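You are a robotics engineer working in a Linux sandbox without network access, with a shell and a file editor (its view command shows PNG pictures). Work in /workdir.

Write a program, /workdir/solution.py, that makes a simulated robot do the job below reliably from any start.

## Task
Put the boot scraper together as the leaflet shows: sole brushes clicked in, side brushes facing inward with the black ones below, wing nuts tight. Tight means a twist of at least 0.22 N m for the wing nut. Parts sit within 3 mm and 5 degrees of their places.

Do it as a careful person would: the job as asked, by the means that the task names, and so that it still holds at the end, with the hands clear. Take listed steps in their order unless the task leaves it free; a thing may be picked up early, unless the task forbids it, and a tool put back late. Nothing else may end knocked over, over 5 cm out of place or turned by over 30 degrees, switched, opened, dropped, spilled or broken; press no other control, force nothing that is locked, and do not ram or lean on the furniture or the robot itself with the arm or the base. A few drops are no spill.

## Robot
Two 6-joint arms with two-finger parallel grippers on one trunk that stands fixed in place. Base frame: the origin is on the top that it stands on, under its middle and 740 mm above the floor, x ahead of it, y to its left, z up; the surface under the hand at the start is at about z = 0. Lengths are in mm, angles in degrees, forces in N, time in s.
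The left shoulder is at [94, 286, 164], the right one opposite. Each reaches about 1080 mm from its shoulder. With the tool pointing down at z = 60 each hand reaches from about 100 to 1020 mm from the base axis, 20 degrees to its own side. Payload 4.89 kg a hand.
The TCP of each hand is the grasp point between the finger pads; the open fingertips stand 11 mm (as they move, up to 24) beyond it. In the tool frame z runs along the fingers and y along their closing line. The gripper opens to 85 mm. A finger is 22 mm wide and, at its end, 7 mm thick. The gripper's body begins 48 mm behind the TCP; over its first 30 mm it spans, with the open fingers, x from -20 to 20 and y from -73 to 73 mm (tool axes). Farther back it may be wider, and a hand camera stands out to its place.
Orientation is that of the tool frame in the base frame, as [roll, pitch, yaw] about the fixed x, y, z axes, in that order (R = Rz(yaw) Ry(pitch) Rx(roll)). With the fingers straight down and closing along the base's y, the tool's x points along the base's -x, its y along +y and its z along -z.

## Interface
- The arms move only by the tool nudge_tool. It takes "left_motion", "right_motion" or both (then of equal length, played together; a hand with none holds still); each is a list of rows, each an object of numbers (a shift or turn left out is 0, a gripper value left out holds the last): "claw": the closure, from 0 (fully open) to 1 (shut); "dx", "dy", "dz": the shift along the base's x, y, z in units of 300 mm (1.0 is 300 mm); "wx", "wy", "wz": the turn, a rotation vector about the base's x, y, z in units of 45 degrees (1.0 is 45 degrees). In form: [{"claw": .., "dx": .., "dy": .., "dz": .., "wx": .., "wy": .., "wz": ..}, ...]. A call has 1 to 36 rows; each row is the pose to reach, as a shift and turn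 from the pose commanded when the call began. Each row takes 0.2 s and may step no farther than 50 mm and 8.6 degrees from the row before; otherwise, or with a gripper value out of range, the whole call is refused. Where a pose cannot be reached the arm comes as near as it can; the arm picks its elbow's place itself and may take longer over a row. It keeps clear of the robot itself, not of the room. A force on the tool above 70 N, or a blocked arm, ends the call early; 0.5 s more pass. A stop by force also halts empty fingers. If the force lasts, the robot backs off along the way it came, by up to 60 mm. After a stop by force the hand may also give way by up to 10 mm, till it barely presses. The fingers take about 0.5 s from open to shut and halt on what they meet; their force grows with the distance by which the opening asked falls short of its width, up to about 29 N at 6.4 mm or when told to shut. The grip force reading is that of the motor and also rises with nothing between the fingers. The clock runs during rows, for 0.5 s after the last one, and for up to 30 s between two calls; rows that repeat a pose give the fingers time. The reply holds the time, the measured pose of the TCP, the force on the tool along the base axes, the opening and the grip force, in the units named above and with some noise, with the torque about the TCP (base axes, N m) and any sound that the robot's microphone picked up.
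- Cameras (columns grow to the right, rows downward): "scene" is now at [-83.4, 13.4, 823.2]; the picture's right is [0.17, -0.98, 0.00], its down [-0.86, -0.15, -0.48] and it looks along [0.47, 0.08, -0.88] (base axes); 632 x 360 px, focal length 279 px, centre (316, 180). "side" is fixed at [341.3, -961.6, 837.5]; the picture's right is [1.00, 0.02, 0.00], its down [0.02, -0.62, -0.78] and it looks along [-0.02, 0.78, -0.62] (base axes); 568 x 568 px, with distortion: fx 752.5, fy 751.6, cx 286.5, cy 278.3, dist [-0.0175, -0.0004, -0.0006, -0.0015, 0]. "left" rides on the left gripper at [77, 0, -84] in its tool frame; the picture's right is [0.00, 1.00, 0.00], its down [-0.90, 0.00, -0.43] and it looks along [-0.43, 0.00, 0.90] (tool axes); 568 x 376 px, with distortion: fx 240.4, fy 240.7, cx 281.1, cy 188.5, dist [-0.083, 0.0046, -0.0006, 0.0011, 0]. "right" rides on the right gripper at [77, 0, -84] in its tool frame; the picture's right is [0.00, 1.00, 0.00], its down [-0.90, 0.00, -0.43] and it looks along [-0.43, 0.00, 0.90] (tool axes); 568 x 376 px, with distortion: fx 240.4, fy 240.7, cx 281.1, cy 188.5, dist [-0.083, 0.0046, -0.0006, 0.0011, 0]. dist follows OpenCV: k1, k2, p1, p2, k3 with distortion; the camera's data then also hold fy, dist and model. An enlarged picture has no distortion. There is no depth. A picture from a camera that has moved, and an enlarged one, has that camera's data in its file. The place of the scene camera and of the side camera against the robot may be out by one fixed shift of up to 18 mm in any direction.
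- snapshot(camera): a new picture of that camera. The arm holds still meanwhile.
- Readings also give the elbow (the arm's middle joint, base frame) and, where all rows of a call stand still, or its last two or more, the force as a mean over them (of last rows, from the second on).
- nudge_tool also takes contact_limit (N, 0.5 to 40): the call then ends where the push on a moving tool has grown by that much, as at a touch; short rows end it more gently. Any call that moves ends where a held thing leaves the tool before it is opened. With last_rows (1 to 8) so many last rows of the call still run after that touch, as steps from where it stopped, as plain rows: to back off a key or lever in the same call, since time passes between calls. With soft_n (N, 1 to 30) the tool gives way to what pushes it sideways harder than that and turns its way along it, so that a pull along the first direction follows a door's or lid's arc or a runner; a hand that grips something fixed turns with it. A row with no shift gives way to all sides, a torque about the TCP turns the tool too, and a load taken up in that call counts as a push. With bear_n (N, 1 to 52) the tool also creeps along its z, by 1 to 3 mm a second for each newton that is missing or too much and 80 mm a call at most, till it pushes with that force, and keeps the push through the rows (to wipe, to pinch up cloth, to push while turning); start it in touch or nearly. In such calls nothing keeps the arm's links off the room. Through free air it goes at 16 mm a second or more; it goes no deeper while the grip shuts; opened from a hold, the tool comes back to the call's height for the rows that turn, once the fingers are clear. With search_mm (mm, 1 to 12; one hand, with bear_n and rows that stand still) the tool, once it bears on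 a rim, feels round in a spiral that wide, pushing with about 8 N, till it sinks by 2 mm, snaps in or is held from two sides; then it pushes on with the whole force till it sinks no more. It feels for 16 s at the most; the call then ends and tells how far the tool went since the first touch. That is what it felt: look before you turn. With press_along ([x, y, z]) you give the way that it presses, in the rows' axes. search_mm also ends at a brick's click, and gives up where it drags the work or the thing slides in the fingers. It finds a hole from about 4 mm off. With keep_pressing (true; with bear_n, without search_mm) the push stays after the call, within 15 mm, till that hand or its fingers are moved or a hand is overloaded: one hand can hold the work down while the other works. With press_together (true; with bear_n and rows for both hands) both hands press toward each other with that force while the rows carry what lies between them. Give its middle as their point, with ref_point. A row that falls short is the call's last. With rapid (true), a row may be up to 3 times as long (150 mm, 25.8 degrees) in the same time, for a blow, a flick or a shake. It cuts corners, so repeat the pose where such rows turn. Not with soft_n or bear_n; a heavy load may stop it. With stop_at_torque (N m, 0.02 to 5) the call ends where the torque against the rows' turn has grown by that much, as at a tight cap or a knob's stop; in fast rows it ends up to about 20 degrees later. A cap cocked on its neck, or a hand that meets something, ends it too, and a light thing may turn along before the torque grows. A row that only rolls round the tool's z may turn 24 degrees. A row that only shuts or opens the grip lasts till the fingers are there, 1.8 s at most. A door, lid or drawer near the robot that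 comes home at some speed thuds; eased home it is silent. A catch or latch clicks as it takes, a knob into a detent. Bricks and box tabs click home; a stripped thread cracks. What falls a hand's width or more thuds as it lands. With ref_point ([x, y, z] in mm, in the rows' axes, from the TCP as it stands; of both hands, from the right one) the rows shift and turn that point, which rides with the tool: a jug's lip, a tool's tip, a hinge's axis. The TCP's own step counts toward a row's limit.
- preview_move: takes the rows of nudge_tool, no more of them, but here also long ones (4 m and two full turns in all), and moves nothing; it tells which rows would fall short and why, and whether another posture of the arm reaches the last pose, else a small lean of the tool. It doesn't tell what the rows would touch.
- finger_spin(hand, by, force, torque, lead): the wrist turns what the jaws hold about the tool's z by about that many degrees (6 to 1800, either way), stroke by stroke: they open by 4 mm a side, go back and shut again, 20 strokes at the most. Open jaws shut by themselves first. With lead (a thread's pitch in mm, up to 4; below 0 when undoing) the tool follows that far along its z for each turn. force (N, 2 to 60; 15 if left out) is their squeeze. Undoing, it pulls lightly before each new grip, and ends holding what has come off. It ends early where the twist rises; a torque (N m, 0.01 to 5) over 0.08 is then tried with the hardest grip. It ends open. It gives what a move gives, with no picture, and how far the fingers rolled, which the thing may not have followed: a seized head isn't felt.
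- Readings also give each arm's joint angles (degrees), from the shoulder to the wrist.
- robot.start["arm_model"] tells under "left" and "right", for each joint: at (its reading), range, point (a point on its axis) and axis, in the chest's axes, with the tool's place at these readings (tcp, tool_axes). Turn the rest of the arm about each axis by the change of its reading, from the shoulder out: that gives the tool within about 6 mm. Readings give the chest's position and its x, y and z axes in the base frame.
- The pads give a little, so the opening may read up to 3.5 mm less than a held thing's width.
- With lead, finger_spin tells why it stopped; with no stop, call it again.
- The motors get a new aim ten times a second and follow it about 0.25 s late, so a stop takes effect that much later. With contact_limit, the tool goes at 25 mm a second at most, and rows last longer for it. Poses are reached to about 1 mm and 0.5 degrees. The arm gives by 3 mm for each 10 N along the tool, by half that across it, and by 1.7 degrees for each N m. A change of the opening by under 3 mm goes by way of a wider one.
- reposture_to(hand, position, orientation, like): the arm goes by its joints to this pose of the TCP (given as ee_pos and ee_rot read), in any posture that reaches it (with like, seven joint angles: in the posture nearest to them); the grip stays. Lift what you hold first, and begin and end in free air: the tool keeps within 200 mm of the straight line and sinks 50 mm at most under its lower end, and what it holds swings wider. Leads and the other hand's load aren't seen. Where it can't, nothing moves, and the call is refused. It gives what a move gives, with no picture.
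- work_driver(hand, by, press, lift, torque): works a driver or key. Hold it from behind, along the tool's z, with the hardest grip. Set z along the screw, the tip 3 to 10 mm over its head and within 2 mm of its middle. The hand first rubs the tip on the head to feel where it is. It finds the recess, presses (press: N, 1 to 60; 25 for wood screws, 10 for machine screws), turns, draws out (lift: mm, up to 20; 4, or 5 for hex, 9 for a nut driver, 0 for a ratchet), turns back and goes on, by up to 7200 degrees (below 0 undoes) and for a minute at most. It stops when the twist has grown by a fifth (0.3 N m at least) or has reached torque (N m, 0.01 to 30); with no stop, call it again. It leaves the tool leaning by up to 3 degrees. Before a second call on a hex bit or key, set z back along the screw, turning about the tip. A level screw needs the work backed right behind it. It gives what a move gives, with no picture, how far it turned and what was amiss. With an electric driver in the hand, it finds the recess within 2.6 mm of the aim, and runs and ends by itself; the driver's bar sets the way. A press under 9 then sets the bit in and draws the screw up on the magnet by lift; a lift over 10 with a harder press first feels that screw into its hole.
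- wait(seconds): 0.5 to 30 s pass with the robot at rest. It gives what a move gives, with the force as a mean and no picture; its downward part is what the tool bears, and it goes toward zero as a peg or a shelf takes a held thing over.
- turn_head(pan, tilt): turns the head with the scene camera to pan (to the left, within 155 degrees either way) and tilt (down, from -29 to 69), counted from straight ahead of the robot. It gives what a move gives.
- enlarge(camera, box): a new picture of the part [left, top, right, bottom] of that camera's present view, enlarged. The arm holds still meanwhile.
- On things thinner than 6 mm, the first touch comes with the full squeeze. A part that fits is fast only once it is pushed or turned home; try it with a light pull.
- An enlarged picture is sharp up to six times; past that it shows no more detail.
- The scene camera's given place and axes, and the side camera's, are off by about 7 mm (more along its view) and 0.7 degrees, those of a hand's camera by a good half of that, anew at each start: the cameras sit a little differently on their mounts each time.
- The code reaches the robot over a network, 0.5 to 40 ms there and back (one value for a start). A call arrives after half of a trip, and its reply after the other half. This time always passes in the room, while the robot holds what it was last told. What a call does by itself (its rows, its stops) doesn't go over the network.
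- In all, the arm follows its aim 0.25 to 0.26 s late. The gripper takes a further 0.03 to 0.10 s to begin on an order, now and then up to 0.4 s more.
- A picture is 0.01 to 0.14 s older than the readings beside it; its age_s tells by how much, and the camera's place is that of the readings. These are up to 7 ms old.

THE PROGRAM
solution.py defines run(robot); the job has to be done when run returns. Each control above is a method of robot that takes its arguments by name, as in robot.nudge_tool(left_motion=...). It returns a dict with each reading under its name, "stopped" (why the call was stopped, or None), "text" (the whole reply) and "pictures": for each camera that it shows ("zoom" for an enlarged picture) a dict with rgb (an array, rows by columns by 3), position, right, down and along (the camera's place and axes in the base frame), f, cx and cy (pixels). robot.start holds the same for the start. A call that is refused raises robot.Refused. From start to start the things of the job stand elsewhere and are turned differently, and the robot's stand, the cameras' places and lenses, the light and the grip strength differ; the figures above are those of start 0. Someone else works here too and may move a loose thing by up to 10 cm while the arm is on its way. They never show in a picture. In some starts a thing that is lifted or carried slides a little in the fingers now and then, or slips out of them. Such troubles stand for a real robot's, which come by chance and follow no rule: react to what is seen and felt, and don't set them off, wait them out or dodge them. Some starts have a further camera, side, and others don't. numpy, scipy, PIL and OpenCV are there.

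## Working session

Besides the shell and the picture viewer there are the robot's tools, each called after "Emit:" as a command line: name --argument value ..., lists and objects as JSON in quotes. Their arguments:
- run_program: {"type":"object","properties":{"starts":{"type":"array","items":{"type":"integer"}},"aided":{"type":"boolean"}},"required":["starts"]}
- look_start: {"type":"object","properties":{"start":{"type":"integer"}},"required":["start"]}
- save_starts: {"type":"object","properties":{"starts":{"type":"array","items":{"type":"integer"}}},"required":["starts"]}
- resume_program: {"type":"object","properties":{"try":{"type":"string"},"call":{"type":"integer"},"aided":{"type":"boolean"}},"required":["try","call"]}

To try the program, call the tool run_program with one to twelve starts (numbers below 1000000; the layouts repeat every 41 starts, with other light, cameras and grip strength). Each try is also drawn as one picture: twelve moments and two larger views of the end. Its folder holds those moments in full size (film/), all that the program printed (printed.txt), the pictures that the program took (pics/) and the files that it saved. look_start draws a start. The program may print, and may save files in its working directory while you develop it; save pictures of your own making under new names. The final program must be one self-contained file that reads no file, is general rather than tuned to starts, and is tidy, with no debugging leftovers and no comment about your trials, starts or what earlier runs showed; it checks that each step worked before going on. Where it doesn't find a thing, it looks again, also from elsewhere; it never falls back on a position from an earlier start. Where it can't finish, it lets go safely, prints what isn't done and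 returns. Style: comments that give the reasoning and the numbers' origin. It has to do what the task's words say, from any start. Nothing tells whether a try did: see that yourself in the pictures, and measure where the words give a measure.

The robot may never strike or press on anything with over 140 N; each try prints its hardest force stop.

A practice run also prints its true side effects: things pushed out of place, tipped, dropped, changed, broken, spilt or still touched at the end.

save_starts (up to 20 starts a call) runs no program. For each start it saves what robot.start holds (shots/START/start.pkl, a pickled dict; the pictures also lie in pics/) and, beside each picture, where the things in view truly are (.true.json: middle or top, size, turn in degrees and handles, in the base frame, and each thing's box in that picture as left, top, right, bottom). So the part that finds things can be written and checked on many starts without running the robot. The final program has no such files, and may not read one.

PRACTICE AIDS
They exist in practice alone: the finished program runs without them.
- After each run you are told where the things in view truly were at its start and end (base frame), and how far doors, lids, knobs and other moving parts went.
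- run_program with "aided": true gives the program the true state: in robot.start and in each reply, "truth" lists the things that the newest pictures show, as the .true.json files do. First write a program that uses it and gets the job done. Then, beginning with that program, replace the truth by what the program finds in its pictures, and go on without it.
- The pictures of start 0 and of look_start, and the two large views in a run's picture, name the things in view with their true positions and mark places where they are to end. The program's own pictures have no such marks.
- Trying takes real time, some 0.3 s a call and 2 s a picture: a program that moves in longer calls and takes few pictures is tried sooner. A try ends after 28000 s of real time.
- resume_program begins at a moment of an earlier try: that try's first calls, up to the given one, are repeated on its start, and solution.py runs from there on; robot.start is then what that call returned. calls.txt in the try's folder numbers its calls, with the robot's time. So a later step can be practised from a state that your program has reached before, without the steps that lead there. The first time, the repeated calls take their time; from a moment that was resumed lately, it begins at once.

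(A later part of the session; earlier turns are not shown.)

```bash
cd /workdir; python3 -c "
import numpy, scipy, cv2, PIL
print(numpy.__version__, scipy.__version__, cv2.__version__, PIL.__version__)
import pickle
s=pickle.load(open('shots/0/start.pkl','rb'))
for k,v in s.items():
    if k=='pictures':
        for c,p in v.items(): print(c,{a:(b if a!='rgb' else b.shape) for a,b in p.items()})
    else: print(k,repr(v))
"
python3 - <<'E'
import json,glob
for s in range(20):
    T={}
    for f in glob.glob(f'/workdir/shots/{s}/pics/*.true.json'):
        for t in json.load(open(f))['things']:
            T[(t['name'],tuple(t['centre']))]=t
    print('START',s,len(T))
    for k in sorted(T): t=T[k]; print('   ',t['name'],t['centre'],t['size'],t['yaw'],t['tilt'],{a:b for a,b in t.items() if a not in('name','centre','size','yaw','tilt','box','foot_top_z')})
E
```

```text
2.3.5 1.16.1 4.12.0 12.3.0
stopped None
text 'time_s: 0.0\nleft_ee_pos: [418.4, 373.5, 297.6]\nleft_ee_rot: [180.0, 0.0, 180.0]\nleft_wrist_force: [0.3, 0.0, -0.3]\nleft_moment: [0.01, -0.03, 0.01]\nleft_gripper_width: 85.1\nleft_gripper_force: 0.0\nleft_joint angles: [-14.4, -21.5, 0.0, 114.4, 92.9, 90.0, -14.4]\nleft_elbow: [-90.0, 376.2, 556.1]\nright_ee_pos: [557.8, -60.9, 333.7]\nright_ee_rot: [180.0, 0.0, -180.0]\nright_wrist_force: [-0.2, 0.2, -0.6]\nright_moment: [0.02, 0.03, 0.0]\nright_gripper_width: 85.2\nright_gripper_force: 0.0\nright_joint angles: [23.2, 14.6, 0.0, 75.4, 90.0, 90.0, 23.2]\nright_elbow: [156.0, -373.0, 574.4]\nchest position: [-0.1, 0.1, 163.9]\nchest axes: [[1.0, 0.0, 0.0], [0.0, 1.0, 0.0], [0.0, 0.0, 1.0]]\nhead pan, tilt: [10.0, 61.3]'
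time_s 0.0
left_ee_pos [418.4, 373.5, 297.6]
left_ee_rot [180.0, 0.0, 180.0]
left_wrist_force [0.3, 0.0, -0.3]
left_moment [0.01, -0.03, 0.01]
left_gripper_width 85.1
left_gripper_force 0.0
left_joint angles [-14.4, -21.5, 0.0, 114.4, 92.9, 90.0, -14.4]
left_elbow [-90.0, 376.2, 556.1]
right_ee_pos [557.8, -60.9, 333.7]
right_ee_rot [180.0, 0.0, -180.0]
right_wrist_force [-0.2, 0.2, -0.6]
right_moment [0.02, 0.03, 0.0]
right_gripper_width 85.2
right_gripper_force 0.0
right_joint angles [23.2, 14.6, 0.0, 75.4, 90.0, 90.0, 23.2]
right_elbow [156.0, -373.0, 574.4]
chest position [-0.1, 0.1, 163.9]
chest axes [[1.0, 0.0, 0.0], [0.0, 1.0, 0.0], [0.0, 0.0, 1.0]]
head pan, tilt [10.0, 61.3]
scene {'position': array([-83.4,  13.4, 823.2]), 'right': array([ 0.173 , -0.9849,  0.    ]), 'down': array([-0.8638, -0.1518, -0.4805]), 'along': array([ 0.4732,  0.0831, -0.877 ]), 'f': 279.4, 'cx': 316.0, 'cy': 180.0, 'age_s': 0.041, 'rgb': (360, 632, 3)}
right {'position': array([480.8, -61.1, 417.9]), 'right': array([-0.0015,  1.    ,  0.001 ]), 'down': array([9.022e-01, 8.000e-04, 4.312e-01]), 'along': array([ 0.4312,  0.0016, -0.9022]), 'f': 240.4, 'cx': 281.1, 'cy': 188.5, 'fy': 240.7, 'dist': array([-0.083 ,  0.0046, -0.0006,  0.0011,  0.    ]), 'model': 'radial', 'age_s': 0.046, 'rgb': (376, 568, 3)}
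left {'position': array([341.4, 373.7, 382.5]), 'right': array([-0.0011,  1.    ,  0.0012]), 'down': array([9.024e-01, 5.000e-04, 4.310e-01]), 'along': array([ 0.431 ,  0.0015, -0.9024]), 'f': 240.4, 'cx': 281.1, 'cy': 188.5, 'fy': 240.7, 'dist': array([-0.083 ,  0.0046, -0.0006,  0.0011,  0.    ]), 'model': 'radial', 'age_s': 0.052, 'rgb': (376, 568, 3)}
side {'position': array([ 341.3, -961.6,  837.5]), 'right': array([0.9997, 0.0243, 0.    ]), 'down': array([ 0.0151, -0.6202, -0.7843]), 'along': array([-0.019 ,  0.784 , -0.6204]), 'f': 752.5, 'cx': 286.5, 'cy': 278.3, 'fy': 751.6, 'dist': array([-0.0175, -0.0004, -0.0006, -0.0015,  0.    ]), 'model': 'radial', 'age_s': 0.063, 'rgb': (568, 568, 3)}
arm_model {'left': {'at': [-14.43, -21.52, 0.0, 114.38, 92.86, 90.0, -14.43], 'range': [[-170.0, 170.0], [-95.0, 112.0], [0.0, 0.0], [2.0, 164.0], [-66.0, 273.0], [-170.0, 170.0], [-175.0, 175.0]], 'point': [[60.0, 420.0, 0.0], [94.4, 286.4, 0.0], [94.4, 286.4, 0.0], [-89.2, 374.4, 395.4], [289.9, 471.9, 375.8], [321.6, 348.9, 375.8], [418.4, 373.8, 275.8]], 'axis': [[0.0, 0.0, -1.0], [-0.2491, 0.9685, 0.0], [0.0, 0.0, 0.0], [-0.2491, 0.9685, 0.0], [0.2491, -0.9685, 0.0], [0.9685, 0.2491, 0.0], [0.0, 0.0001, 1.0]], 'slides': [False, False, False, False, False, False, False], 'tcp': [418.4, 373.8, 133.8], 'tool_axes': [[-1.0, 0.0, 0.0], [0.0, 1.0, -0.0001], [0.0, -0.0001, -1.0]]}, 'right': {'at': [23.2, 14.58, 0.0, 75.39, 89.99, 90.01, 23.19], 'range': [[-170.0, 170.0], [-95.0, 112.0], [0.0, 0.0], [2.0, 164.0], [-66.0, 273.0], [-170.0, 170.0], [-175.0, 175.0]], 'point': [[60.0, -420.0, 0.0], [5.6, -293.2, 0.0], [5.6, -293.2, 0.0], [155.5, -371.4, 411.4], [515.8, -217.0, 411.6], [465.8, -100.3, 411.6], [557.8, -60.9, 311.7]], 'axis': [[0.0, 0.0, 1.0], [-0.394, 0.9191, 0.0], [0.0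, 0.0, 0.0], [-0.394, 0.9191, 0.0], [0.394, -0.9191, 0.0], [-0.9191, -0.394, -0.0004], [0.0004, 0.0, -1.0]], 'slides': [False, False, False, False, False, False, False], 'tcp': [557.8, -60.9, 169.6], 'tool_axes': [[-1.0, -0.0002, -0.0004], [-0.0002, 1.0, 0.0], [0.0004, 0.0, -1.0]]}}
START 0 16
    scraper bar [418.0, 242.0, 21.0] [130.0, 12.0, 42.0] -94.0 0 {}
    scraper base [263.0, 124.0, 50.0] [244.0, 200.0, 100.0] -90.0 0 {}
    soft side brush [255.0, -59.0, 13.0] [53.0, 156.0, 26.0] -86.0 0 {}
    soft side brush [521.0, 453.0, 13.0] [53.0, 156.0, 26.0] 170.0 0 {}
    sole brush [236.0, -225.0, 18.0] [36.0, 130.0, 36.0] -79.0 0 {}
    sole brush [307.0, 525.0, 18.0] [36.0, 130.0, 36.0] -136.0 0 {}
    spacer sleeve [368.0, -279.0, 14.0] [18.0, 18.0, 28.0] -115.0 0 {}
    spacer sleeve [394.0, 345.0, 14.0] [18.0, 18.0, 28.0] 56.0 0 {}
    spacer sleeve [420.0, -71.0, 14.0] [18.0, 18.0, 28.0] 32.0 0 {}
    spacer sleeve [456.0, 175.0, 14.0] [18.0, 18.0, 28.0] 67.0 0 {}
    stiff side brush [271.0, 364.0, 13.0] [53.0, 156.0, 26.0] -34.0 0 {}
    stiff side brush [297.0, -140.0, 13.0] [53.0, 156.0, 26.0] 91.0 0 {}
    wing nut [425.0, 405.0, 10.0] [39.0, 17.0, 21.0] 134.0 0 {}
    wing nut [441.0, 511.0, 10.0] [39.0, 17.0, 21.0] 24.0 0 {}
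    wing nut [442.0, 101.0, 10.0] [39.0, 17.0, 21.0] 128.0 0 {}
    wing nut [547.0, -215.0, 10.0] [39.0, 17.0, 21.0] 149.0 0 {}
START 1 16
    leaflet [629.0, 280.0, 133.0] [420.0, 193.0, 265.0] -90.0 0 {}
    scraper bar [475.0, 301.0, 21.0] [130.0, 12.0, 42.0] -64.0 0 {}
    scraper base [279.0, 276.0, 50.0] [244.0, 200.0, 100.0] -95.0 0 {}
    soft side brush [316.0, 104.0, 13.0] [53.0, 156.0, 26.0] 90.0 0 {}
    soft side brush [327.0, 545.0, 13.0] [53.0, 156.0, 26.0] -83.0 0 {}
    sole brush [302.0, -57.0, 18.0] [36.0, 130.0, 36.0] -86.0 0 {}
    spacer sleeve [346.0, 667.0, 14.0] [18.0, 18.0, 28.0] 152.0 0 {}
    spacer sleeve [460.0, 70.0, 14.0] [18.0, 18.0, 28.0] -38.0 0 {}
    spacer sleeve [497.0, 422.0, 14.0] [18.0, 18.0, 28.0] -148.0 0 {}
    spacer sleeve [517.0, -100.0, 14.0] [18.0, 18.0, 28.0] -175.0 0 {}
    stiff side brush [265.0, 24.0, 13.0] [53.0, 156.0, 26.0] 89.0 0 {}
    stiff side brush [328.0, 457.0, 13.0] [53.0, 156.0, 26.0] -85.0 0 {}
    wing nut [405.0, 6.0, 10.0] [39.0, 17.0, 21.0] -101.0 0 {}
    wing nut [419.0, -54.0, 10.0] [39.0, 17.0, 21.0] 145.0 0 {}
    wing nut [474.0, 471.0, 10.0] [39.0, 17.0, 21.0] -33.0 0 {}
    wing nut [498.0, 552.0, 10.0] [39.0, 17.0, 21.0] 26.0 0 {}
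START 2 16
    scraper bar [484.0, 16.0, 21.0] [130.0, 12.0, 42.0] -93.0 0 {}
    scraper base [316.0, 83.0, 50.0] [244.0, 200.0, 100.0] -89.0 0 {}
    soft side brush [325.0, -98.0, 13.0] [53.0, 156.0, 26.0] 90.0 0 {}
    soft side brush [419.0, 384.0, 13.0] [53.0, 156.0, 26.0] 83.0 0 {}
    sole brush [248.0, 438.0, 18.0] [36.0, 130.0, 36.0] -41.0 0 {}
    sole brush [364.0, -263.0, 18.0] [36.0, 130.0, 36.0] -79.0 0 {}
    spacer sleeve [462.0, -98.0, 14.0] [18.0, 18.0, 28.0] -1.0 0 {}
    spacer sleeve [581.0, -172.0, 14.0] [18.0, 18.0, 28.0] 74.0 0 {}
    spacer sleeve [611.0, 451.0, 14.0] [18.0, 18.0, 28.0] 27.0 0 {}
    spacer sleeve [615.0, 374.0, 14.0] [18.0, 18.0, 28.0] 40.0 0 {}
    stiff side brush [336.0, -169.0, 13.0] [53.0, 156.0, 26.0] 90.0 0 {}
    stiff side brush [362.0, 257.0, 13.0] [53.0, 156.0, 26.0] -84.0 0 {}
    wing nut [341.0, 487.0, 10.0] [39.0, 17.0, 21.0] -101.0 0 {}
    wing nut [467.0, 156.0, 10.0] [39.0, 17.0, 21.0] 128.0 0 {}
    wing nut [500.0, -237.0, 10.0] [39.0, 17.0, 21.0] -44.0 0 {}
    wing nut [547.0, -285.0, 10.0] [39.0, 17.0, 21.0] -6.0 0 {}
START 3 16
    scraper bar [463.0, 461.0, 21.0] [130.0, 12.0, 42.0] -72.0 0 {}
    scraper base [309.0, 378.0, 50.0] [244.0, 200.0, 100.0] -88.0 0 {}
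    soft side brush [228.0, 185.0, 13.0] [53.0, 156.0, 26.0] 85.0 0 {}
    soft side brush [364.0, 650.0, 13.0] [53.0, 156.0, 26.0] -101.0 0 {}
    sole brush [347.0, 29.0, 18.0] [36.0, 130.0, 36.0] -101.0 0 {}
    sole brush [423.0, 776.0, 18.0] [36.0, 130.0, 36.0] -68.0 0 {}
    spacer sleeve [232.0, 717.0, 14.0] [18.0, 18.0, 28.0] 131.0 0 {}
    spacer sleeve [255.0, 781.0, 14.0] [18.0, 18.0, 28.0] 41.0 0 {}
    spacer sleeve [361.0, 163.0, 14.0] [18.0, 18.0, 28.0] 44.0 0 {}
    spacer sleeve [506.0, 94.0, 14.0] [18.0, 18.0, 28.0] -9.0 0 {}
    stiff side brush [275.0, 558.0, 13.0] [53.0, 156.0, 26.0] -92.0 0 {}
    stiff side brush [383.0, 103.0, 13.0] [53.0, 156.0, 26.0] -91.0 0 {}
    wing nut [123.0, 612.0, 10.0] [39.0, 17.0, 21.0] -24.0 0 {}
    wing nut [400.0, 214.0, 10.0] [39.0, 17.0, 21.0] 106.0 0 {}
    wing nut [494.0, 581.0, 10.0] [39.0, 17.0, 21.0] -108.0 0 {}
    wing nut [634.0, 100.0, 10.0] [39.0, 17.0, 21.0] -83.0 0 {}
START 4 16
    scraper bar [468.0, 175.0, 21.0] [130.0, 12.0, 42.0] 102.0 0 {}
    scraper base [325.0, 280.0, 50.0] [244.0, 200.0, 100.0] -90.0 0 {}
    soft side brush [325.0, 79.0, 13.0] [53.0, 156.0, 26.0] 105.0 0 {}
    soft side brush [340.0, 577.0, 13.0] [53.0, 156.0, 26.0] -94.0 0 {}
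    sole brush [366.0, -64.0, 18.0] [36.0, 130.0, 36.0] -96.0 0 {}
    sole brush [412.0, 683.0, 18.0] [36.0, 130.0, 36.0] 78.0 0 {}
    spacer sleeve [202.0, 569.0, 14.0] [18.0, 18.0, 28.0] -156.0 0 {}
    spacer sleeve [397.0, 3.0, 14.0] [18.0, 18.0, 28.0] 125.0 0 {}
    spacer sleeve [451.0, 36.0, 14.0] [18.0, 18.0, 28.0] -72.0 0 {}
    spacer sleeve [612.0, 530.0, 14.0] [18.0, 18.0, 28.0] -18.0 0 {}
    stiff side brush [100.0, 138.0, 13.0] [53.0, 156.0, 26.0] -72.0 0 {}
    stiff side brush [296.0, 494.0, 13.0] [53.0, 156.0, 26.0] 87.0 0 {}
    wing nut [459.0, 435.0, 10.0] [39.0, 17.0, 21.0] -72.0 0 {}
    wing nut [466.0, 557.0, 10.0] [39.0, 17.0, 21.0] -37.0 0 {}
    wing nut [560.0, 27.0, 10.0] [39.0, 17.0, 21.0] 52.0 0 {}
    wing nut [617.0, -30.0, 10.0] [39.0, 17.0, 21.0] -87.0 0 {}
START 5 16
    scraper bar [570.0, 591.0, 21.0] [130.0, 12.0, 42.0] -7.0 0 {}
    scraper base [354.0, 284.0, 50.0] [244.0, 200.0, 100.0] -90.0 0 {}
    soft side brush [334.0, 107.0, 13.0] [53.0, 156.0, 26.0] 95.0 0 {}
    soft side brush [387.0, 543.0, 13.0] [53.0, 156.0, 26.0] -84.0 0 {}
    sole brush [208.0, 559.0, 18.0] [36.0, 130.0, 36.0] -96.0 0 {}
    sole brush [290.0, -81.0, 18.0] [36.0, 130.0, 36.0] -87.0 0 {}
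    spacer sleeve [221.0, 694.0, 14.0] [18.0, 18.0, 28.0] 126.0 0 {}
    spacer sleeve [355.0, 664.0, 14.0] [18.0, 18.0, 28.0] 173.0 0 {}
    spacer sleeve [430.0, -38.0, 14.0] [18.0, 18.0, 28.0] -84.0 0 {}
    spacer sleeve [497.0, 329.0, 14.0] [18.0, 18.0, 28.0] 2.0 0 {}
    stiff side brush [233.0, 14.0, 13.0] [53.0, 156.0, 26.0] -101.0 0 {}
    stiff side brush [349.0, 454.0, 13.0] [53.0, 156.0, 26.0] -86.0 0 {}
    wing nut [486.0, 32.0, 10.0] [39.0, 17.0, 21.0] 147.0 0 {}
    wing nut [493.0, 261.0, 10.0] [39.0, 17.0, 21.0] -177.0 0 {}
    wing nut [553.0, 0.0, 10.0] [39.0, 17.0, 21.0] -112.0 0 {}
    wing nut [570.0, 658.0, 10.0] [39.0, 17.0, 21.0] 24.0 0 {}
START 6 16
    scraper bar [461.0, 168.0, 21.0] [130.0, 12.0, 42.0] 78.0 0 {}
    scraper base [297.0, 68.0, 50.0] [244.0, 200.0, 100.0] -90.0 0 {}
    soft side brush [240.0, 358.0, 13.0] [53.0, 156.0, 26.0] -89.0 0 {}
    soft side brush [300.0, -112.0, 13.0] [53.0, 156.0, 26.0] 89.0 0 {}
    sole brush [238.0, -279.0, 18.0] [36.0, 130.0, 36.0] -98.0 0 {}
    sole brush [390.0, 433.0, 18.0] [36.0, 130.0, 36.0] -81.0 0 {}
    spacer sleeve [232.0, 421.0, 14.0] [18.0, 18.0, 28.0] -100.0 0 {}
    spacer sleeve [347.0, -281.0, 14.0] [18.0, 18.0, 28.0] -54.0 0 {}
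    spacer sleeve [401.0, 304.0, 14.0] [18.0, 18.0, 28.0] -144.0 0 {}
    spacer sleeve [489.0, -96.0, 14.0] [18.0, 18.0, 28.0] -63.0 0 {}
    stiff side brush [289.0, -190.0, 13.0] [53.0, 156.0, 26.0] -87.0 0 {}
    stiff side brush [289.0, 262.0, 13.0] [53.0, 156.0, 26.0] -98.0 0 {}
    wing nut [412.0, -229.0, 10.0] [39.0, 17.0, 21.0] -44.0 0 {}
    wing nut [418.0, 362.0, 10.0] [39.0, 17.0, 21.0] -65.0 0 {}
    wing nut [444.0, -167.0, 10.0] [39.0, 17.0, 21.0] 175.0 0 {}
    wing nut [556.0, 364.0, 10.0] [39.0, 17.0, 21.0] -12.0 0 {}
START 7 16
    scraper bar [452.0, 87.0, 21.0] [130.0, 12.0, 42.0] 74.0 0 {}
    scraper base [242.0, 85.0, 50.0] [244.0, 200.0, 100.0] -15.0 0 {}
    soft side brush [282.0, -115.0, 13.0] [53.0, 156.0, 26.0] 91.0 0 {}
    soft side brush [302.0, 344.0, 13.0] [53.0, 156.0, 26.0] -95.0 0 {}
    sole brush [249.0, -290.0, 18.0] [36.0, 130.0, 36.0] -91.0 0 {}
    sole brush [312.0, 411.0, 18.0] [36.0, 130.0, 36.0] -90.0 0 {}
    spacer sleeve [414.0, 276.0, 14.0] [18.0, 18.0, 28.0] -134.0 0 {}
    spacer sleeve [493.0, 305.0, 14.0] [18.0, 18.0, 28.0] 57.0 0 {}
    spacer sleeve [498.0, -38.0, 14.0] [18.0, 18.0, 28.0] -19.0 0 {}
    spacer sleeve [667.0, -200.0, 14.0] [18.0, 18.0, 28.0] 138.0 0 {}
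    stiff side brush [300.0, 262.0, 13.0] [53.0, 156.0, 26.0] -93.0 0 {}
    stiff side brush [326.0, -195.0, 13.0] [53.0, 156.0, 26.0] 93.0 0 {}
    wing nut [395.0, 489.0, 10.0] [39.0, 17.0, 21.0] 104.0 0 {}
    wing nut [484.0, -281.0, 10.0] [39.0, 17.0, 21.0] -41.0 0 {}
    wing nut [538.0, -177.0, 10.0] [39.0, 17.0, 21.0] -22.0 0 {}
    wing nut [584.0, 397.0, 10.0] [39.0, 17.0, 21.0] 147.0 0 {}
START 8 16
    scraper bar [476.0, 65.0, 21.0] [130.0, 12.0, 42.0] -79.0 0 {}
    scraper base [304.0, 86.0, 50.0] [244.0, 200.0, 100.0] 7.0 0 {}
    soft side brush [294.0, 359.0, 13.0] [53.0, 156.0, 26.0] -67.0 0 {}
    soft side brush [295.0, -88.0, 13.0] [53.0, 156.0, 26.0] 98.0 0 {}
    sole brush [220.0, -283.0, 18.0] [36.0, 130.0, 36.0] -79.0 0 {}
    sole brush [407.0, 505.0, 18.0] [36.0, 130.0, 36.0] 80.0 0 {}
    spacer sleeve [451.0, 423.0, 14.0] [18.0, 18.0, 28.0] 174.0 0 {}
    spacer sleeve [479.0, -68.0, 14.0] [18.0, 18.0, 28.0] -152.0 0 {}
    spacer sleeve [487.0, 162.0, 14.0] [18.0, 18.0, 28.0] 73.0 0 {}
    spacer sleeve [586.0, -233.0, 14.0] [18.0, 18.0, 28.0] -38.0 0 {}
    stiff side brush [265.0, 250.0, 13.0] [53.0, 156.0, 26.0] -83.0 0 {}
    stiff side brush [353.0, -172.0, 13.0] [53.0, 156.0, 26.0] 88.0 0 {}
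    wing nut [348.0, -269.0, 10.0] [39.0, 17.0, 21.0] -127.0 0 {}
    wing nut [499.0, 356.0, 10.0] [39.0, 17.0, 21.0] -133.0 0 {}
    wing nut [538.0, 457.0, 10.0] [39.0, 17.0, 21.0] 5.0 0 {}
    wing nut [629.0, -212.0, 10.0] [39.0, 17.0, 21.0] -97.0 0 {}
START 9 16
    scraper bar [388.0, 175.0, 21.0] [130.0, 12.0, 42.0] -92.0 0 {}
    scraper base [260.0, 125.0, 50.0] [244.0, 200.0, 100.0] -89.0 0 {}
    soft side brush [242.0, -49.0, 13.0] [53.0, 156.0, 26.0] 96.0 0 {}
    soft side brush [280.0, 457.0, 13.0] [53.0, 156.0, 26.0] -119.0 0 {}
    sole brush [298.0, -235.0, 18.0] [36.0, 130.0, 36.0] -90.0 0 {}
    sole brush [549.0, 467.0, 18.0] [36.0, 130.0, 36.0] -63.0 0 {}
    spacer sleeve [443.0, 98.0, 14.0] [18.0, 18.0, 28.0] -65.0 0 {}
    spacer sleeve [448.0, 154.0, 14.0] [18.0, 18.0, 28.0] -115.0 0 {}
    spacer sleeve [543.0, -152.0, 14.0] [18.0, 18.0, 28.0] -104.0 0 {}
    spacer sleeve [562.0, -198.0, 14.0] [18.0, 18.0, 28.0] -161.0 0 {}
    stiff side brush [269.0, 333.0, 13.0] [53.0, 156.0, 26.0] -86.0 0 {}
    stiff side brush [286.0, -128.0, 13.0] [53.0, 156.0, 26.0] 92.0 0 {}
    wing nut [361.0, -63.0, 10.0] [39.0, 17.0, 21.0] -127.0 0 {}
    wing nut [393.0, 312.0, 10.0] [39.0, 17.0, 21.0] 72.0 0 {}
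    wing nut [396.0, 492.0, 10.0] [39.0, 17.0, 21.0] 130.0 0 {}
    wing nut [441.0, 46.0, 10.0] [39.0, 17.0, 21.0] -80.0 0 {}
START 10 16
    scraper bar [453.0, 111.0, 21.0] [130.0, 12.0, 42.0] -90.0 0 {}
    scraper base [317.0, 87.0, 50.0] [244.0, 200.0, 100.0] -89.0 0 {}
    soft side brush [242.0, 371.0, 13.0] [53.0, 156.0, 26.0] -76.0 0 {}
    soft side brush [312.0, -91.0, 13.0] [53.0, 156.0, 26.0] 90.0 0 {}
    sole brush [270.0, -249.0, 18.0] [36.0, 130.0, 36.0] -106.0 0 {}
    sole brush [320.0, 465.0, 18.0] [36.0, 130.0, 36.0] -91.0 0 {}
    spacer sleeve [433.0, -224.0, 14.0] [18.0, 18.0, 28.0] -126.0 0 {}
    spacer sleeve [445.0, -103.0, 14.0] [18.0, 18.0, 28.0] -142.0 0 {}
    spacer sleeve [455.0, 268.0, 14.0] [18.0, 18.0, 28.0] 124.0 0 {}
    spacer sleeve [626.0, 339.0, 14.0] [18.0, 18.0, 28.0] -7.0 0 {}
    stiff side brush [308.0, -171.0, 13.0] [53.0, 156.0, 26.0] 90.0 0 {}
    stiff side brush [310.0, 262.0, 13.0] [53.0, 156.0, 26.0] -87.0 0 {}
    wing nut [374.0, 351.0, 10.0] [39.0, 17.0, 21.0] 24.0 0 {}
    wing nut [427.0, 335.0, 10.0] [39.0, 17.0, 21.0] -104.0 0 {}
    wing nut [462.0, -52.0, 10.0] [39.0, 17.0, 21.0] 59.0 0 {}
    wing nut [551.0, -255.0, 10.0] [39.0, 17.0, 21.0] 169.0 0 {}
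START 11 16
    scraper bar [438.0, 198.0, 21.0] [130.0, 12.0, 42.0] -82.0 0 {}
    scraper base [275.0, 130.0, 50.0] [244.0, 200.0, 100.0] -90.0 0 {}
    soft side brush [274.0, -55.0, 13.0] [53.0, 156.0, 26.0] -90.0 0 {}
    soft side brush [275.0, 391.0, 13.0] [53.0, 156.0, 26.0] -90.0 0 {}
    sole brush [239.0, -227.0, 18.0] [36.0, 130.0, 36.0] -97.0 0 {}
    sole brush [265.0, 503.0, 18.0] [36.0, 130.0, 36.0] -42.0 0 {}
    spacer sleeve [398.0, 478.0, 14.0] [18.0, 18.0, 28.0] 140.0 0 {}
    spacer sleeve [429.0, -34.0, 14.0] [18.0, 18.0, 28.0] 132.0 0 {}
    spacer sleeve [436.0, 91.0, 14.0] [18.0, 18.0, 28.0] -104.0 0 {}
    spacer sleeve [571.0, 384.0, 14.0] [18.0, 18.0, 28.0] 16.0 0 {}
    stiff side brush [222.0, 313.0, 13.0] [53.0, 156.0, 26.0] -93.0 0 {}
    stiff side brush [288.0, -141.0, 13.0] [53.0, 156.0, 26.0] 90.0 0 {}
    wing nut [357.0, -278.0, 10.0] [39.0, 17.0, 21.0] 78.0 0 {}
    wing nut [414.0, 300.0, 10.0] [39.0, 17.0, 21.0] -61.0 0 {}
    wing nut [447.0, -110.0, 10.0] [39.0, 17.0, 21.0] 72.0 0 {}
    wing nut [507.0, 514.0, 10.0] [39.0, 17.0, 21.0] 83.0 0 {}
START 12 16
    scraper bar [477.0, 243.0, 21.0] [130.0, 12.0, 42.0] 103.0 0 {}
    scraper base [302.0, 278.0, 50.0] [244.0, 200.0, 100.0] -91.0 0 {}
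    soft side brush [276.0, 101.0, 13.0] [53.0, 156.0, 26.0] 92.0 0 {}
    soft side brush [323.0, 544.0, 13.0] [53.0, 156.0, 26.0] -90.0 0 {}
    sole brush [312.0, -86.0, 18.0] [36.0, 130.0, 36.0] -94.0 0 {}
    sole brush [366.0, 616.0, 18.0] [36.0, 130.0, 36.0] -101.0 0 {}
    spacer sleeve [386.0, 677.0, 14.0] [18.0, 18.0, 28.0] -46.0 0 {}
    spacer sleeve [433.0, 120.0, 14.0] [18.0, 18.0, 28.0] -176.0 0 {}
    spacer sleeve [519.0, -5.0, 14.0] [18.0, 18.0, 28.0] 133.0 0 {}
    spacer sleeve [607.0, 527.0, 14.0] [18.0, 18.0, 28.0] -129.0 0 {}
    stiff side brush [317.0, 472.0, 13.0] [53.0, 156.0, 26.0] -89.0 0 {}
    stiff side brush [322.0, 16.0, 13.0] [53.0, 156.0, 26.0] 87.0 0 {}
    wing nut [253.0, 696.0, 10.0] [39.0, 17.0, 21.0] -96.0 0 {}
    wing nut [449.0, -61.0, 10.0] [39.0, 17.0, 21.0] 81.0 0 {}
    wing nut [521.0, 622.0, 10.0] [39.0, 17.0, 21.0] 8.0 0 {}
    wing nut [615.0, 8.0, 10.0] [39.0, 17.0, 21.0] -172.0 0 {}
START 13 16
    scraper bar [470.0, 81.0, 21.0] [130.0, 12.0, 42.0] -93.0 0 {}
    scraper base [287.0, 76.0, 50.0] [244.0, 200.0, 100.0] -94.0 0 {}
    soft side brush [271.0, 345.0, 13.0] [53.0, 156.0, 26.0] -94.0 0 {}
    soft side brush [288.0, -99.0, 13.0] [53.0, 156.0, 26.0] 91.0 0 {}
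    sole brush [254.0, -273.0, 18.0] [36.0, 130.0, 36.0] -77.0 0 {}
    sole brush [325.0, 416.0, 18.0] [36.0, 130.0, 36.0] -90.0 0 {}
    spacer sleeve [439.0, -144.0, 14.0] [18.0, 18.0, 28.0] 161.0 0 {}
    spacer sleeve [484.0, 458.0, 14.0] [18.0, 18.0, 28.0] 64.0 0 {}
    spacer sleeve [520.0, -226.0, 14.0] [18.0, 18.0, 28.0] 60.0 0 {}
    spacer sleeve [526.0, 334.0, 14.0] [18.0, 18.0, 28.0] 125.0 0 {}
    stiff side brush [276.0, 255.0, 13.0] [53.0, 156.0, 26.0] -92.0 0 {}
    stiff side brush [297.0, -177.0, 13.0] [53.0, 156.0, 26.0] 92.0 0 {}
    wing nut [377.0, 487.0, 10.0] [39.0, 17.0, 21.0] 154.0 0 {}
    wing nut [394.0, -263.0, 10.0] [39.0, 17.0, 21.0] -96.0 0 {}
    wing nut [448.0, -206.0, 10.0] [39.0, 17.0, 21.0] 56.0 0 {}
    wing nut [649.0, 354.0, 10.0] [39.0, 17.0, 21.0] 161.0 0 {}
START 14 16
    scraper bar [464.0, 301.0, 21.0] [130.0, 12.0, 42.0] 108.0 0 {}
    scraper base [250.0, 89.0, 50.0] [244.0, 200.0, 100.0] -1.0 0 {}
    soft side brush [274.0, 351.0, 13.0] [53.0, 156.0, 26.0] -91.0 0 {}
    soft side brush [282.0, -83.0, 13.0] [53.0, 156.0, 26.0] 77.0 0 {}
    sole brush [265.0, 467.0, 18.0] [36.0, 130.0, 36.0] 116.0 0 {}
    sole brush [568.0, -253.0, 18.0] [36.0, 130.0, 36.0] -79.0 0 {}
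    spacer sleeve [293.0, -299.0, 14.0] [18.0, 18.0, 28.0] -30.0 0 {}
    spacer sleeve [394.0, -81.0, 14.0] [18.0, 18.0, 28.0] 87.0 0 {}
    spacer sleeve [474.0, -189.0, 14.0] [18.0, 18.0, 28.0] -126.0 0 {}
    spacer sleeve [590.0, 348.0, 14.0] [18.0, 18.0, 28.0] -26.0 0 {}
    stiff side brush [325.0, -181.0, 13.0] [53.0, 156.0, 26.0] 90.0 0 {}
    stiff side brush [338.0, 245.0, 13.0] [53.0, 156.0, 26.0] -85.0 0 {}
    wing nut [432.0, -283.0, 10.0] [39.0, 17.0, 21.0] -130.0 0 {}
    wing nut [452.0, 176.0, 10.0] [39.0, 17.0, 21.0] -54.0 0 {}
    wing nut [468.0, 42.0, 10.0] [39.0, 17.0, 21.0] 164.0 0 {}
    wing nut [470.0, -123.0, 10.0] [39.0, 17.0, 21.0] 105.0 0 {}
START 15 16
    scraper bar [425.0, 182.0, 21.0] [130.0, 12.0, 42.0] -88.0 0 {}
    scraper base [261.0, 136.0, 50.0] [244.0, 200.0, 100.0] -94.0 0 {}
    soft side brush [282.0, -37.0, 13.0] [53.0, 156.0, 26.0] 88.0 0 {}
    soft side brush [289.0, 380.0, 13.0] [53.0, 156.0, 26.0] -91.0 0 {}
    sole brush [287.0, -221.0, 18.0] [36.0, 130.0, 36.0] 109.0 0 {}
    sole brush [406.0, 354.0, 18.0] [36.0, 130.0, 36.0] -2.0 0 {}
    spacer sleeve [399.0, -135.0, 14.0] [18.0, 18.0, 28.0] -37.0 0 {}
    spacer sleeve [442.0, 16.0, 14.0] [18.0, 18.0, 28.0] 34.0 0 {}
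    spacer sleeve [466.0, 437.0, 14.0] [18.0, 18.0, 28.0] 39.0 0 {}
    spacer sleeve [593.0, -197.0, 14.0] [18.0, 18.0, 28.0] 173.0 0 {}
    stiff side brush [257.0, -131.0, 13.0] [53.0, 156.0, 26.0] 92.0 0 {}
    stiff side brush [275.0, 308.0, 13.0] [53.0, 156.0, 26.0] -90.0 0 {}
    wing nut [389.0, 485.0, 10.0] [39.0, 17.0, 21.0] 34.0 0 {}
    wing nut [437.0, -54.0, 10.0] [39.0, 17.0, 21.0] -19.0 0 {}
    wing nut [447.0, -144.0, 10.0] [39.0, 17.0, 21.0] -114.0 0 {}
    wing nut [484.0, 488.0, 10.0] [39.0, 17.0, 21.0] 109.0 0 {}
START 16 16
    scraper bar [470.0, 154.0, 21.0] [130.0, 12.0, 42.0] -92.0 0 {}
    scraper base [299.0, 174.0, 50.0] [244.0, 200.0, 100.0] 172.0 0 {}
    soft side brush [270.0, 5.0, 13.0] [53.0, 156.0, 26.0] 96.0 0 {}
    soft side brush [298.0, 431.0, 13.0] [53.0, 156.0, 26.0] 91.0 0 {}
    sole brush [251.0, 553.0, 18.0] [36.0, 130.0, 36.0] 40.0 0 {}
    sole brush [310.0, -165.0, 18.0] [36.0, 130.0, 36.0] 90.0 0 {}
    spacer sleeve [367.0, 604.0, 14.0] [18.0, 18.0, 28.0] 27.0 0 {}
    spacer sleeve [453.0, 328.0, 14.0] [18.0, 18.0, 28.0] -58.0 0 {}
    spacer sleeve [482.0, -85.0, 14.0] [18.0, 18.0, 28.0] -110.0 0 {}
    spacer sleeve [502.0, -160.0, 14.0] [18.0, 18.0, 28.0] 82.0 0 {}
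    stiff side brush [290.0, 348.0, 13.0] [53.0, 156.0, 26.0] -81.0 0 {}
    stiff side brush [322.0, -79.0, 13.0] [53.0, 156.0, 26.0] 93.0 0 {}
    wing nut [428.0, -9.0, 10.0] [39.0, 17.0, 21.0] -146.0 0 {}
    wing nut [473.0, 470.0, 10.0] [39.0, 17.0, 21.0] 55.0 0 {}
    wing nut [570.0, 493.0, 10.0] [39.0, 17.0, 21.0] -115.0 0 {}
    wing nut [615.0, -108.0, 10.0] [39.0, 17.0, 21.0] 5.0 0 {}
START 17 16
    scraper bar [430.0, 172.0, 21.0] [130.0, 12.0, 42.0] -91.0 0 {}
    scraper base [303.0, 83.0, 50.0] [244.0, 200.0, 100.0] -88.0 0 {}
    soft side brush [293.0, 388.0, 13.0] [53.0, 156.0, 26.0] -85.0 0 {}
    soft side brush [359.0, -124.0, 13.0] [53.0, 156.0, 26.0] 122.0 0 {}
    sole brush [425.0, -263.0, 18.0] [36.0, 130.0, 36.0] -72.0 0 {}
    sole brush [611.0, 413.0, 18.0] [36.0, 130.0, 36.0] 34.0 0 {}
    spacer sleeve [275.0, 449.0, 14.0] [18.0, 18.0, 28.0] 108.0 0 {}
    spacer sleeve [447.0, -27.0, 14.0] [18.0, 18.0, 28.0] 1.0 0 {}
    spacer sleeve [478.0, 170.0, 14.0] [18.0, 18.0, 28.0] 150.0 0 {}
    spacer sleeve [559.0, -171.0, 14.0] [18.0, 18.0, 28.0] 78.0 0 {}
    stiff side brush [164.0, -131.0, 13.0] [53.0, 156.0, 26.0] -92.0 0 {}
    stiff side brush [313.0, 269.0, 13.0] [53.0, 156.0, 26.0] -90.0 0 {}
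    wing nut [221.0, -320.0, 10.0] [39.0, 17.0, 21.0] 53.0 0 {}
    wing nut [370.0, 465.0, 10.0] [39.0, 17.0, 21.0] 79.0 0 {}
    wing nut [487.0, 343.0, 10.0] [39.0, 17.0, 21.0] -179.0 0 {}
    wing nut [621.0, -260.0, 10.0] [39.0, 17.0, 21.0] -138.0 0 {}
START 18 16
    scraper bar [442.0, 369.0, 21.0] [130.0, 12.0, 42.0] -84.0 0 {}
    scraper base [285.0, 388.0, 50.0] [244.0, 200.0, 100.0] -96.0 0 {}
    soft side brush [336.0, 203.0, 13.0] [53.0, 156.0, 26.0] 87.0 0 {}
    soft side brush [553.0, 717.0, 13.0] [53.0, 156.0, 26.0] 132.0 0 {}
    sole brush [234.0, 10.0, 18.0] [36.0, 130.0, 36.0] -91.0 0 {}
    sole brush [255.0, 687.0, 18.0] [36.0, 130.0, 36.0] -83.0 0 {}
    spacer sleeve [322.0, 571.0, 14.0] [18.0, 18.0, 28.0] -121.0 0 {}
    spacer sleeve [432.0, 268.0, 14.0] [18.0, 18.0, 28.0] 149.0 0 {}
    spacer sleeve [432.0, 575.0, 14.0] [18.0, 18.0, 28.0] 95.0 0 {}
    spacer sleeve [505.0, 72.0, 14.0] [18.0, 18.0, 28.0] -117.0 0 {}
    stiff side brush [209.0, 599.0, 13.0] [53.0, 156.0, 26.0] -105.0 0 {}
    stiff side brush [321.0, 120.0, 13.0] [53.0, 156.0, 26.0] 83.0 0 {}
    wing nut [325.0, 800.0, 10.0] [39.0, 17.0, 21.0] 104.0 0 {}
    wing nut [424.0, 690.0, 10.0] [39.0, 17.0, 21.0] 177.0 0 {}
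    wing nut [461.0, 122.0, 10.0] [39.0, 17.0, 21.0] -140.0 0 {}
    wing nut [463.0, 54.0, 10.0] [39.0, 17.0, 21.0] -107.0 0 {}
START 19 16
    scraper bar [460.0, -18.0, 21.0] [130.0, 12.0, 42.0] -96.0 0 {}
    scraper base [304.0, 70.0, 50.0] [244.0, 200.0, 100.0] -87.0 0 {}
    soft side brush [260.0, 335.0, 13.0] [53.0, 156.0, 26.0] -88.0 0 {}
    soft side brush [285.0, -109.0, 13.0] [53.0, 156.0, 26.0] 85.0 0 {}
    sole brush [216.0, -276.0, 18.0] [36.0, 130.0, 36.0] -75.0 0 {}
    sole brush [475.0, 438.0, 18.0] [36.0, 130.0, 36.0] -75.0 0 {}
    spacer sleeve [235.0, 445.0, 14.0] [18.0, 18.0, 28.0] 122.0 0 {}
    spacer sleeve [293.0, 404.0, 14.0] [18.0, 18.0, 28.0] -100.0 0 {}
    spacer sleeve [434.0, -258.0, 14.0] [18.0, 18.0, 28.0] -32.0 0 {}
    spacer sleeve [509.0, -171.0, 14.0] [18.0, 18.0, 28.0] -102.0 0 {}
    stiff side brush [319.0, -192.0, 13.0] [53.0, 156.0, 26.0] 95.0 0 {}
    stiff side brush [325.0, 258.0, 13.0] [53.0, 156.0, 26.0] -90.0 0 {}
    wing nut [441.0, 332.0, 10.0] [39.0, 17.0, 21.0] -158.0 0 {}
    wing nut [451.0, 159.0, 10.0] [39.0, 17.0, 21.0] 133.0 0 {}
    wing nut [461.0, -141.0, 10.0] [39.0, 17.0, 21.0] 81.0 0 {}
    wing nut [531.0, -257.0, 10.0] [39.0, 17.0, 21.0] 153.0 0 {}
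```

```bash
cd /workdir; mkdir -p v; python3 - <<'E'
import pickle, numpy as np, cv2
ims=[]
for s in range(20):
    d=pickle.load(open(f'shots/{s}/start.pkl','rb'))
    im=d['pictures']['scene']['rgb'].copy()
    cv2.putText(im,str(s),(5,25),0,0.9,(255,255,0),2)
    ims.append(im)
    print(s,d['left_ee_pos'],d['right_ee_pos'],d['left_ee_rot'],d['right_ee_rot'],d['head pan, tilt'],d['chest position'],list(d['pictures']),d['pictures']['scene']['position'],d['pictures']['scene']['f'],d['pictures']['left']['f'],d['pictures']['left']['rgb'].shape)
for k in range(2):
    g=ims[k*9:k*9+9]
    M=np.vstack([np.hstack(g[i*3:i*3+3]) for i in range(3)])
    cv2.imwrite(f'v/m{k}.png',M[:,:,::-1])
E
cat > solution.py <<'E'
import numpy as np
def run(robot):
    r = robot.turn_head(pan=15, tilt=45)
    print(r['text'])
    r = robot.snapshot(camera='scene')
    r = robot.turn_head(pan=10, tilt=61)
    r = robot.enlarge(camera='scene', box=[235,35,400,140])
    print(r['text']); print({k:v for k,v in r['pictures']['zoom'].items() if k!='rgb'}, r['pictures']['zoom']['rgb'].shape)
    r = robot.enlarge(camera='scene', box=[240,150,360,250])
    for b in ([265,60,420,170],[400,60,568,170],[265,150,420,260],[400,150,568,260]):
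        r = robot.enlarge(camera='right', box=b)
        print({k:v for k,v in r['pictures']['zoom'].items() if k!='rgb'}, r['pictures']['zoom']['rgb'].shape)
    r = robot.enlarge(camera='side', box=[190,180,330,320])
    r = robot.enlarge(camera='side', box=[180,290,340,430])
    r = robot.enlarge(camera='side', box=[310,140,410,280])
E
```

```text
0 [418.4, 373.5, 297.6] [557.8, -60.9, 333.7] [180.0, 0.0, 180.0] [180.0, 0.0, -180.0] [10.0, 61.3] [-0.1, 0.1, 163.9] ['scene', 'right', 'left', 'side'] [-83.4  13.4 823.2] 279.4 240.4 (376, 568, 3)Traceback (most recent call last):
  File "<stdin>", line 8, in <module>
KeyError: 'head pan, tilt'
```

Emit:
run_program --starts '[0]'

```text
start 0: the program ran to its end; ended at 3 s after 12 calls; force stops 0; side effects: none; picture: runs/002_start0/film.png
truly, at the start (base frame, mm): scraper base middle [263.0, 124.0, 50.0], turned -90.0 degrees; scraper bar middle [418.0, 242.0, 21.0], turned -94.0 degrees; stiff side brush middle [271.0, 364.0, 13.0], turned -34.0 degrees; soft side brush middle [521.0, 453.0, 13.0], turned 170.0 degrees; stiff side brush middle [297.0, -140.0, 13.0], turned 91.0 degrees; soft side brush middle [255.0, -59.0, 13.0], turned -86.0 degrees; spacer sleeve middle [456.0, 175.0, 14.0], turned 67.0 degrees; spacer sleeve middle [394.0, 345.0, 14.0], turned 56.0 degrees; spacer sleeve middle [420.0, -71.0, 14.0], turned 32.0 degrees; spacer sleeve middle [368.0, -279.0, 14.0], turned -115.0 degrees; sole brush middle [307.0, 525.0, 18.0], turned -136.0 degrees; sole brush middle [236.0, -225.0, 18.0], turned -79.0 degrees; wing nut middle [425.0, 405.0, 10.0], turned 134.0 degrees; wing nut middle [441.0, 511.0, 10.0], turned 24.0 degrees; wing nut middle [442.0, 101.0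, 10.0], turned 128.0 degrees; wing nut middle [547.0, -215.0, 10.0], turned 149.0 degrees
truly, at the end (base frame, mm): scraper base middle [263.0, 124.0, 50.0], turned -90.0 degrees; scraper bar middle [418.0, 242.0, 21.0], turned -94.0 degrees; stiff side brush middle [271.0, 364.0, 13.0], turned -34.0 degrees; soft side brush middle [521.0, 453.0, 13.0], turned 170.0 degrees; stiff side brush middle [297.0, -140.0, 13.0], turned 91.0 degrees; soft side brush middle [255.0, -59.0, 13.0], turned -86.0 degrees; spacer sleeve middle [456.0, 175.0, 14.0], turned 67.0 degrees; spacer sleeve middle [394.0, 345.0, 14.0], turned 56.0 degrees; spacer sleeve middle [420.0, -71.0, 14.0], turned 32.0 degrees; spacer sleeve middle [368.0, -279.0, 14.0], turned -115.0 degrees; sole brush middle [307.0, 525.0, 18.0], turned -136.0 degrees; sole brush middle [236.0, -225.0, 18.0], turned -79.0 degrees; wing nut middle [425.0, 405.0, 10.0], turned 134.0 degrees; wing nut middle [441.0, 511.0, 10.0], turned 24.0 degrees; wing nut middle [442.0, 101.0, 10.0], turned 128.0 degrees; wing nut middle [547.0, -215.0, 10.0], turned 149.0 degrees
time_s: 1.2
left_ee_pos: [418.4, 373.5, 297.6]
left_ee_rot: [180.0, 0.0, 180.0]
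left_wrist_force: [0.1, 0.8, 0.3]
left_moment: [-0.01, 0.01, -0.02]
left_gripper_width: 85.1
left_gripper_force: 0.1
left_joint angles: [-14.4, -21.5, 0.0, 114.4, 92.9, 90.0, -14.4]
left_elbow: [-90.0, 376.2, 556.1]
right_ee_pos: [557.8, -60.9, 333.7]
right_ee_rot: [180.0, 0.0, -180.0]
right_wrist_force: [0.4, -0.8, -0.8]
right_moment: [-0.02, -0.01, -0.01]
right_gripper_width: 85.2
right_gripper_force: 0.1
right_joint angles: [23.2, 14.6, 0.0, 75.4, 90.0, 90.0, 23.2]
right_elbow: [156.0, -373.0, 574.4]
chest position: [-0.1, 0.1, 163.9]
chest axes: [[1.0, 0.0, 0.0], [0.0, 1.0, 0.0], [0.0, 0.0, 1.0]]
head pan, tilt: [14.9, 45.1]
3.43 times; it has an f, cx and cy of its own
{'position': array([-82.9,  13.5, 823.6]), 'right': array([ 0.173 , -0.9849,  0.    ]), 'down': array([-0.8614, -0.1513, -0.4849]), 'along': array([ 0.4776,  0.0839, -0.8746]), 'f': 958.1, 'cx': 310.9, 'cy': 497.1, 'age_s': 0.019} (360, 632, 3)
{'position': array([480.8, -61.1, 417.9]), 'right': array([-0.0015,  1.    ,  0.001 ]), 'down': array([9.022e-01, 8.000e-04, 4.311e-01]), 'along': array([ 0.4311,  0.0016, -0.9022]), 'f': 774.1, 'cx': 75.0, 'cy': 436.0, 'age_s': 0.041} (377, 568, 3)
{'position': array([480.8, -61.1, 417.9]), 'right': array([-0.0015,  1.    ,  0.001 ]), 'down': array([9.022e-01, 8.000e-04, 4.311e-01]), 'along': array([ 0.4311,  0.0016, -0.9022]), 'f': 605.5, 'cx': -305.4, 'cy': 407.0, 'age_s': 0.027} (377, 568, 3)
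{'position': array([480.8, -61.1, 417.9]), 'right': array([-0.0015,  1.    ,  0.001 ]), 'down': array([9.022e-01, 8.000e-04, 4.311e-01]), 'along': array([ 0.4311,  0.0016, -0.9022]), 'f': 796.2, 'cx': 72.7, 'cy': 131.0, 'age_s': 0.047} (377, 568, 3)
{'position': array([480.8, -61.1, 417.9]), 'right': array([-0.0015,  1.    ,  0.001 ]), 'down': array([9.022e-01, 8.000e-04, 4.311e-01]), 'along': array([ 0.4311,  0.0016, -0.9022]), 'f': 632.5, 'cx': -319.0, 'cy': 135.7, 'age_s': 0.044} (377, 568, 3)
```

View /workdir/v/m0.png

```text
The path /workdir/v/m0.png does not exist. Please provide a valid path.
```

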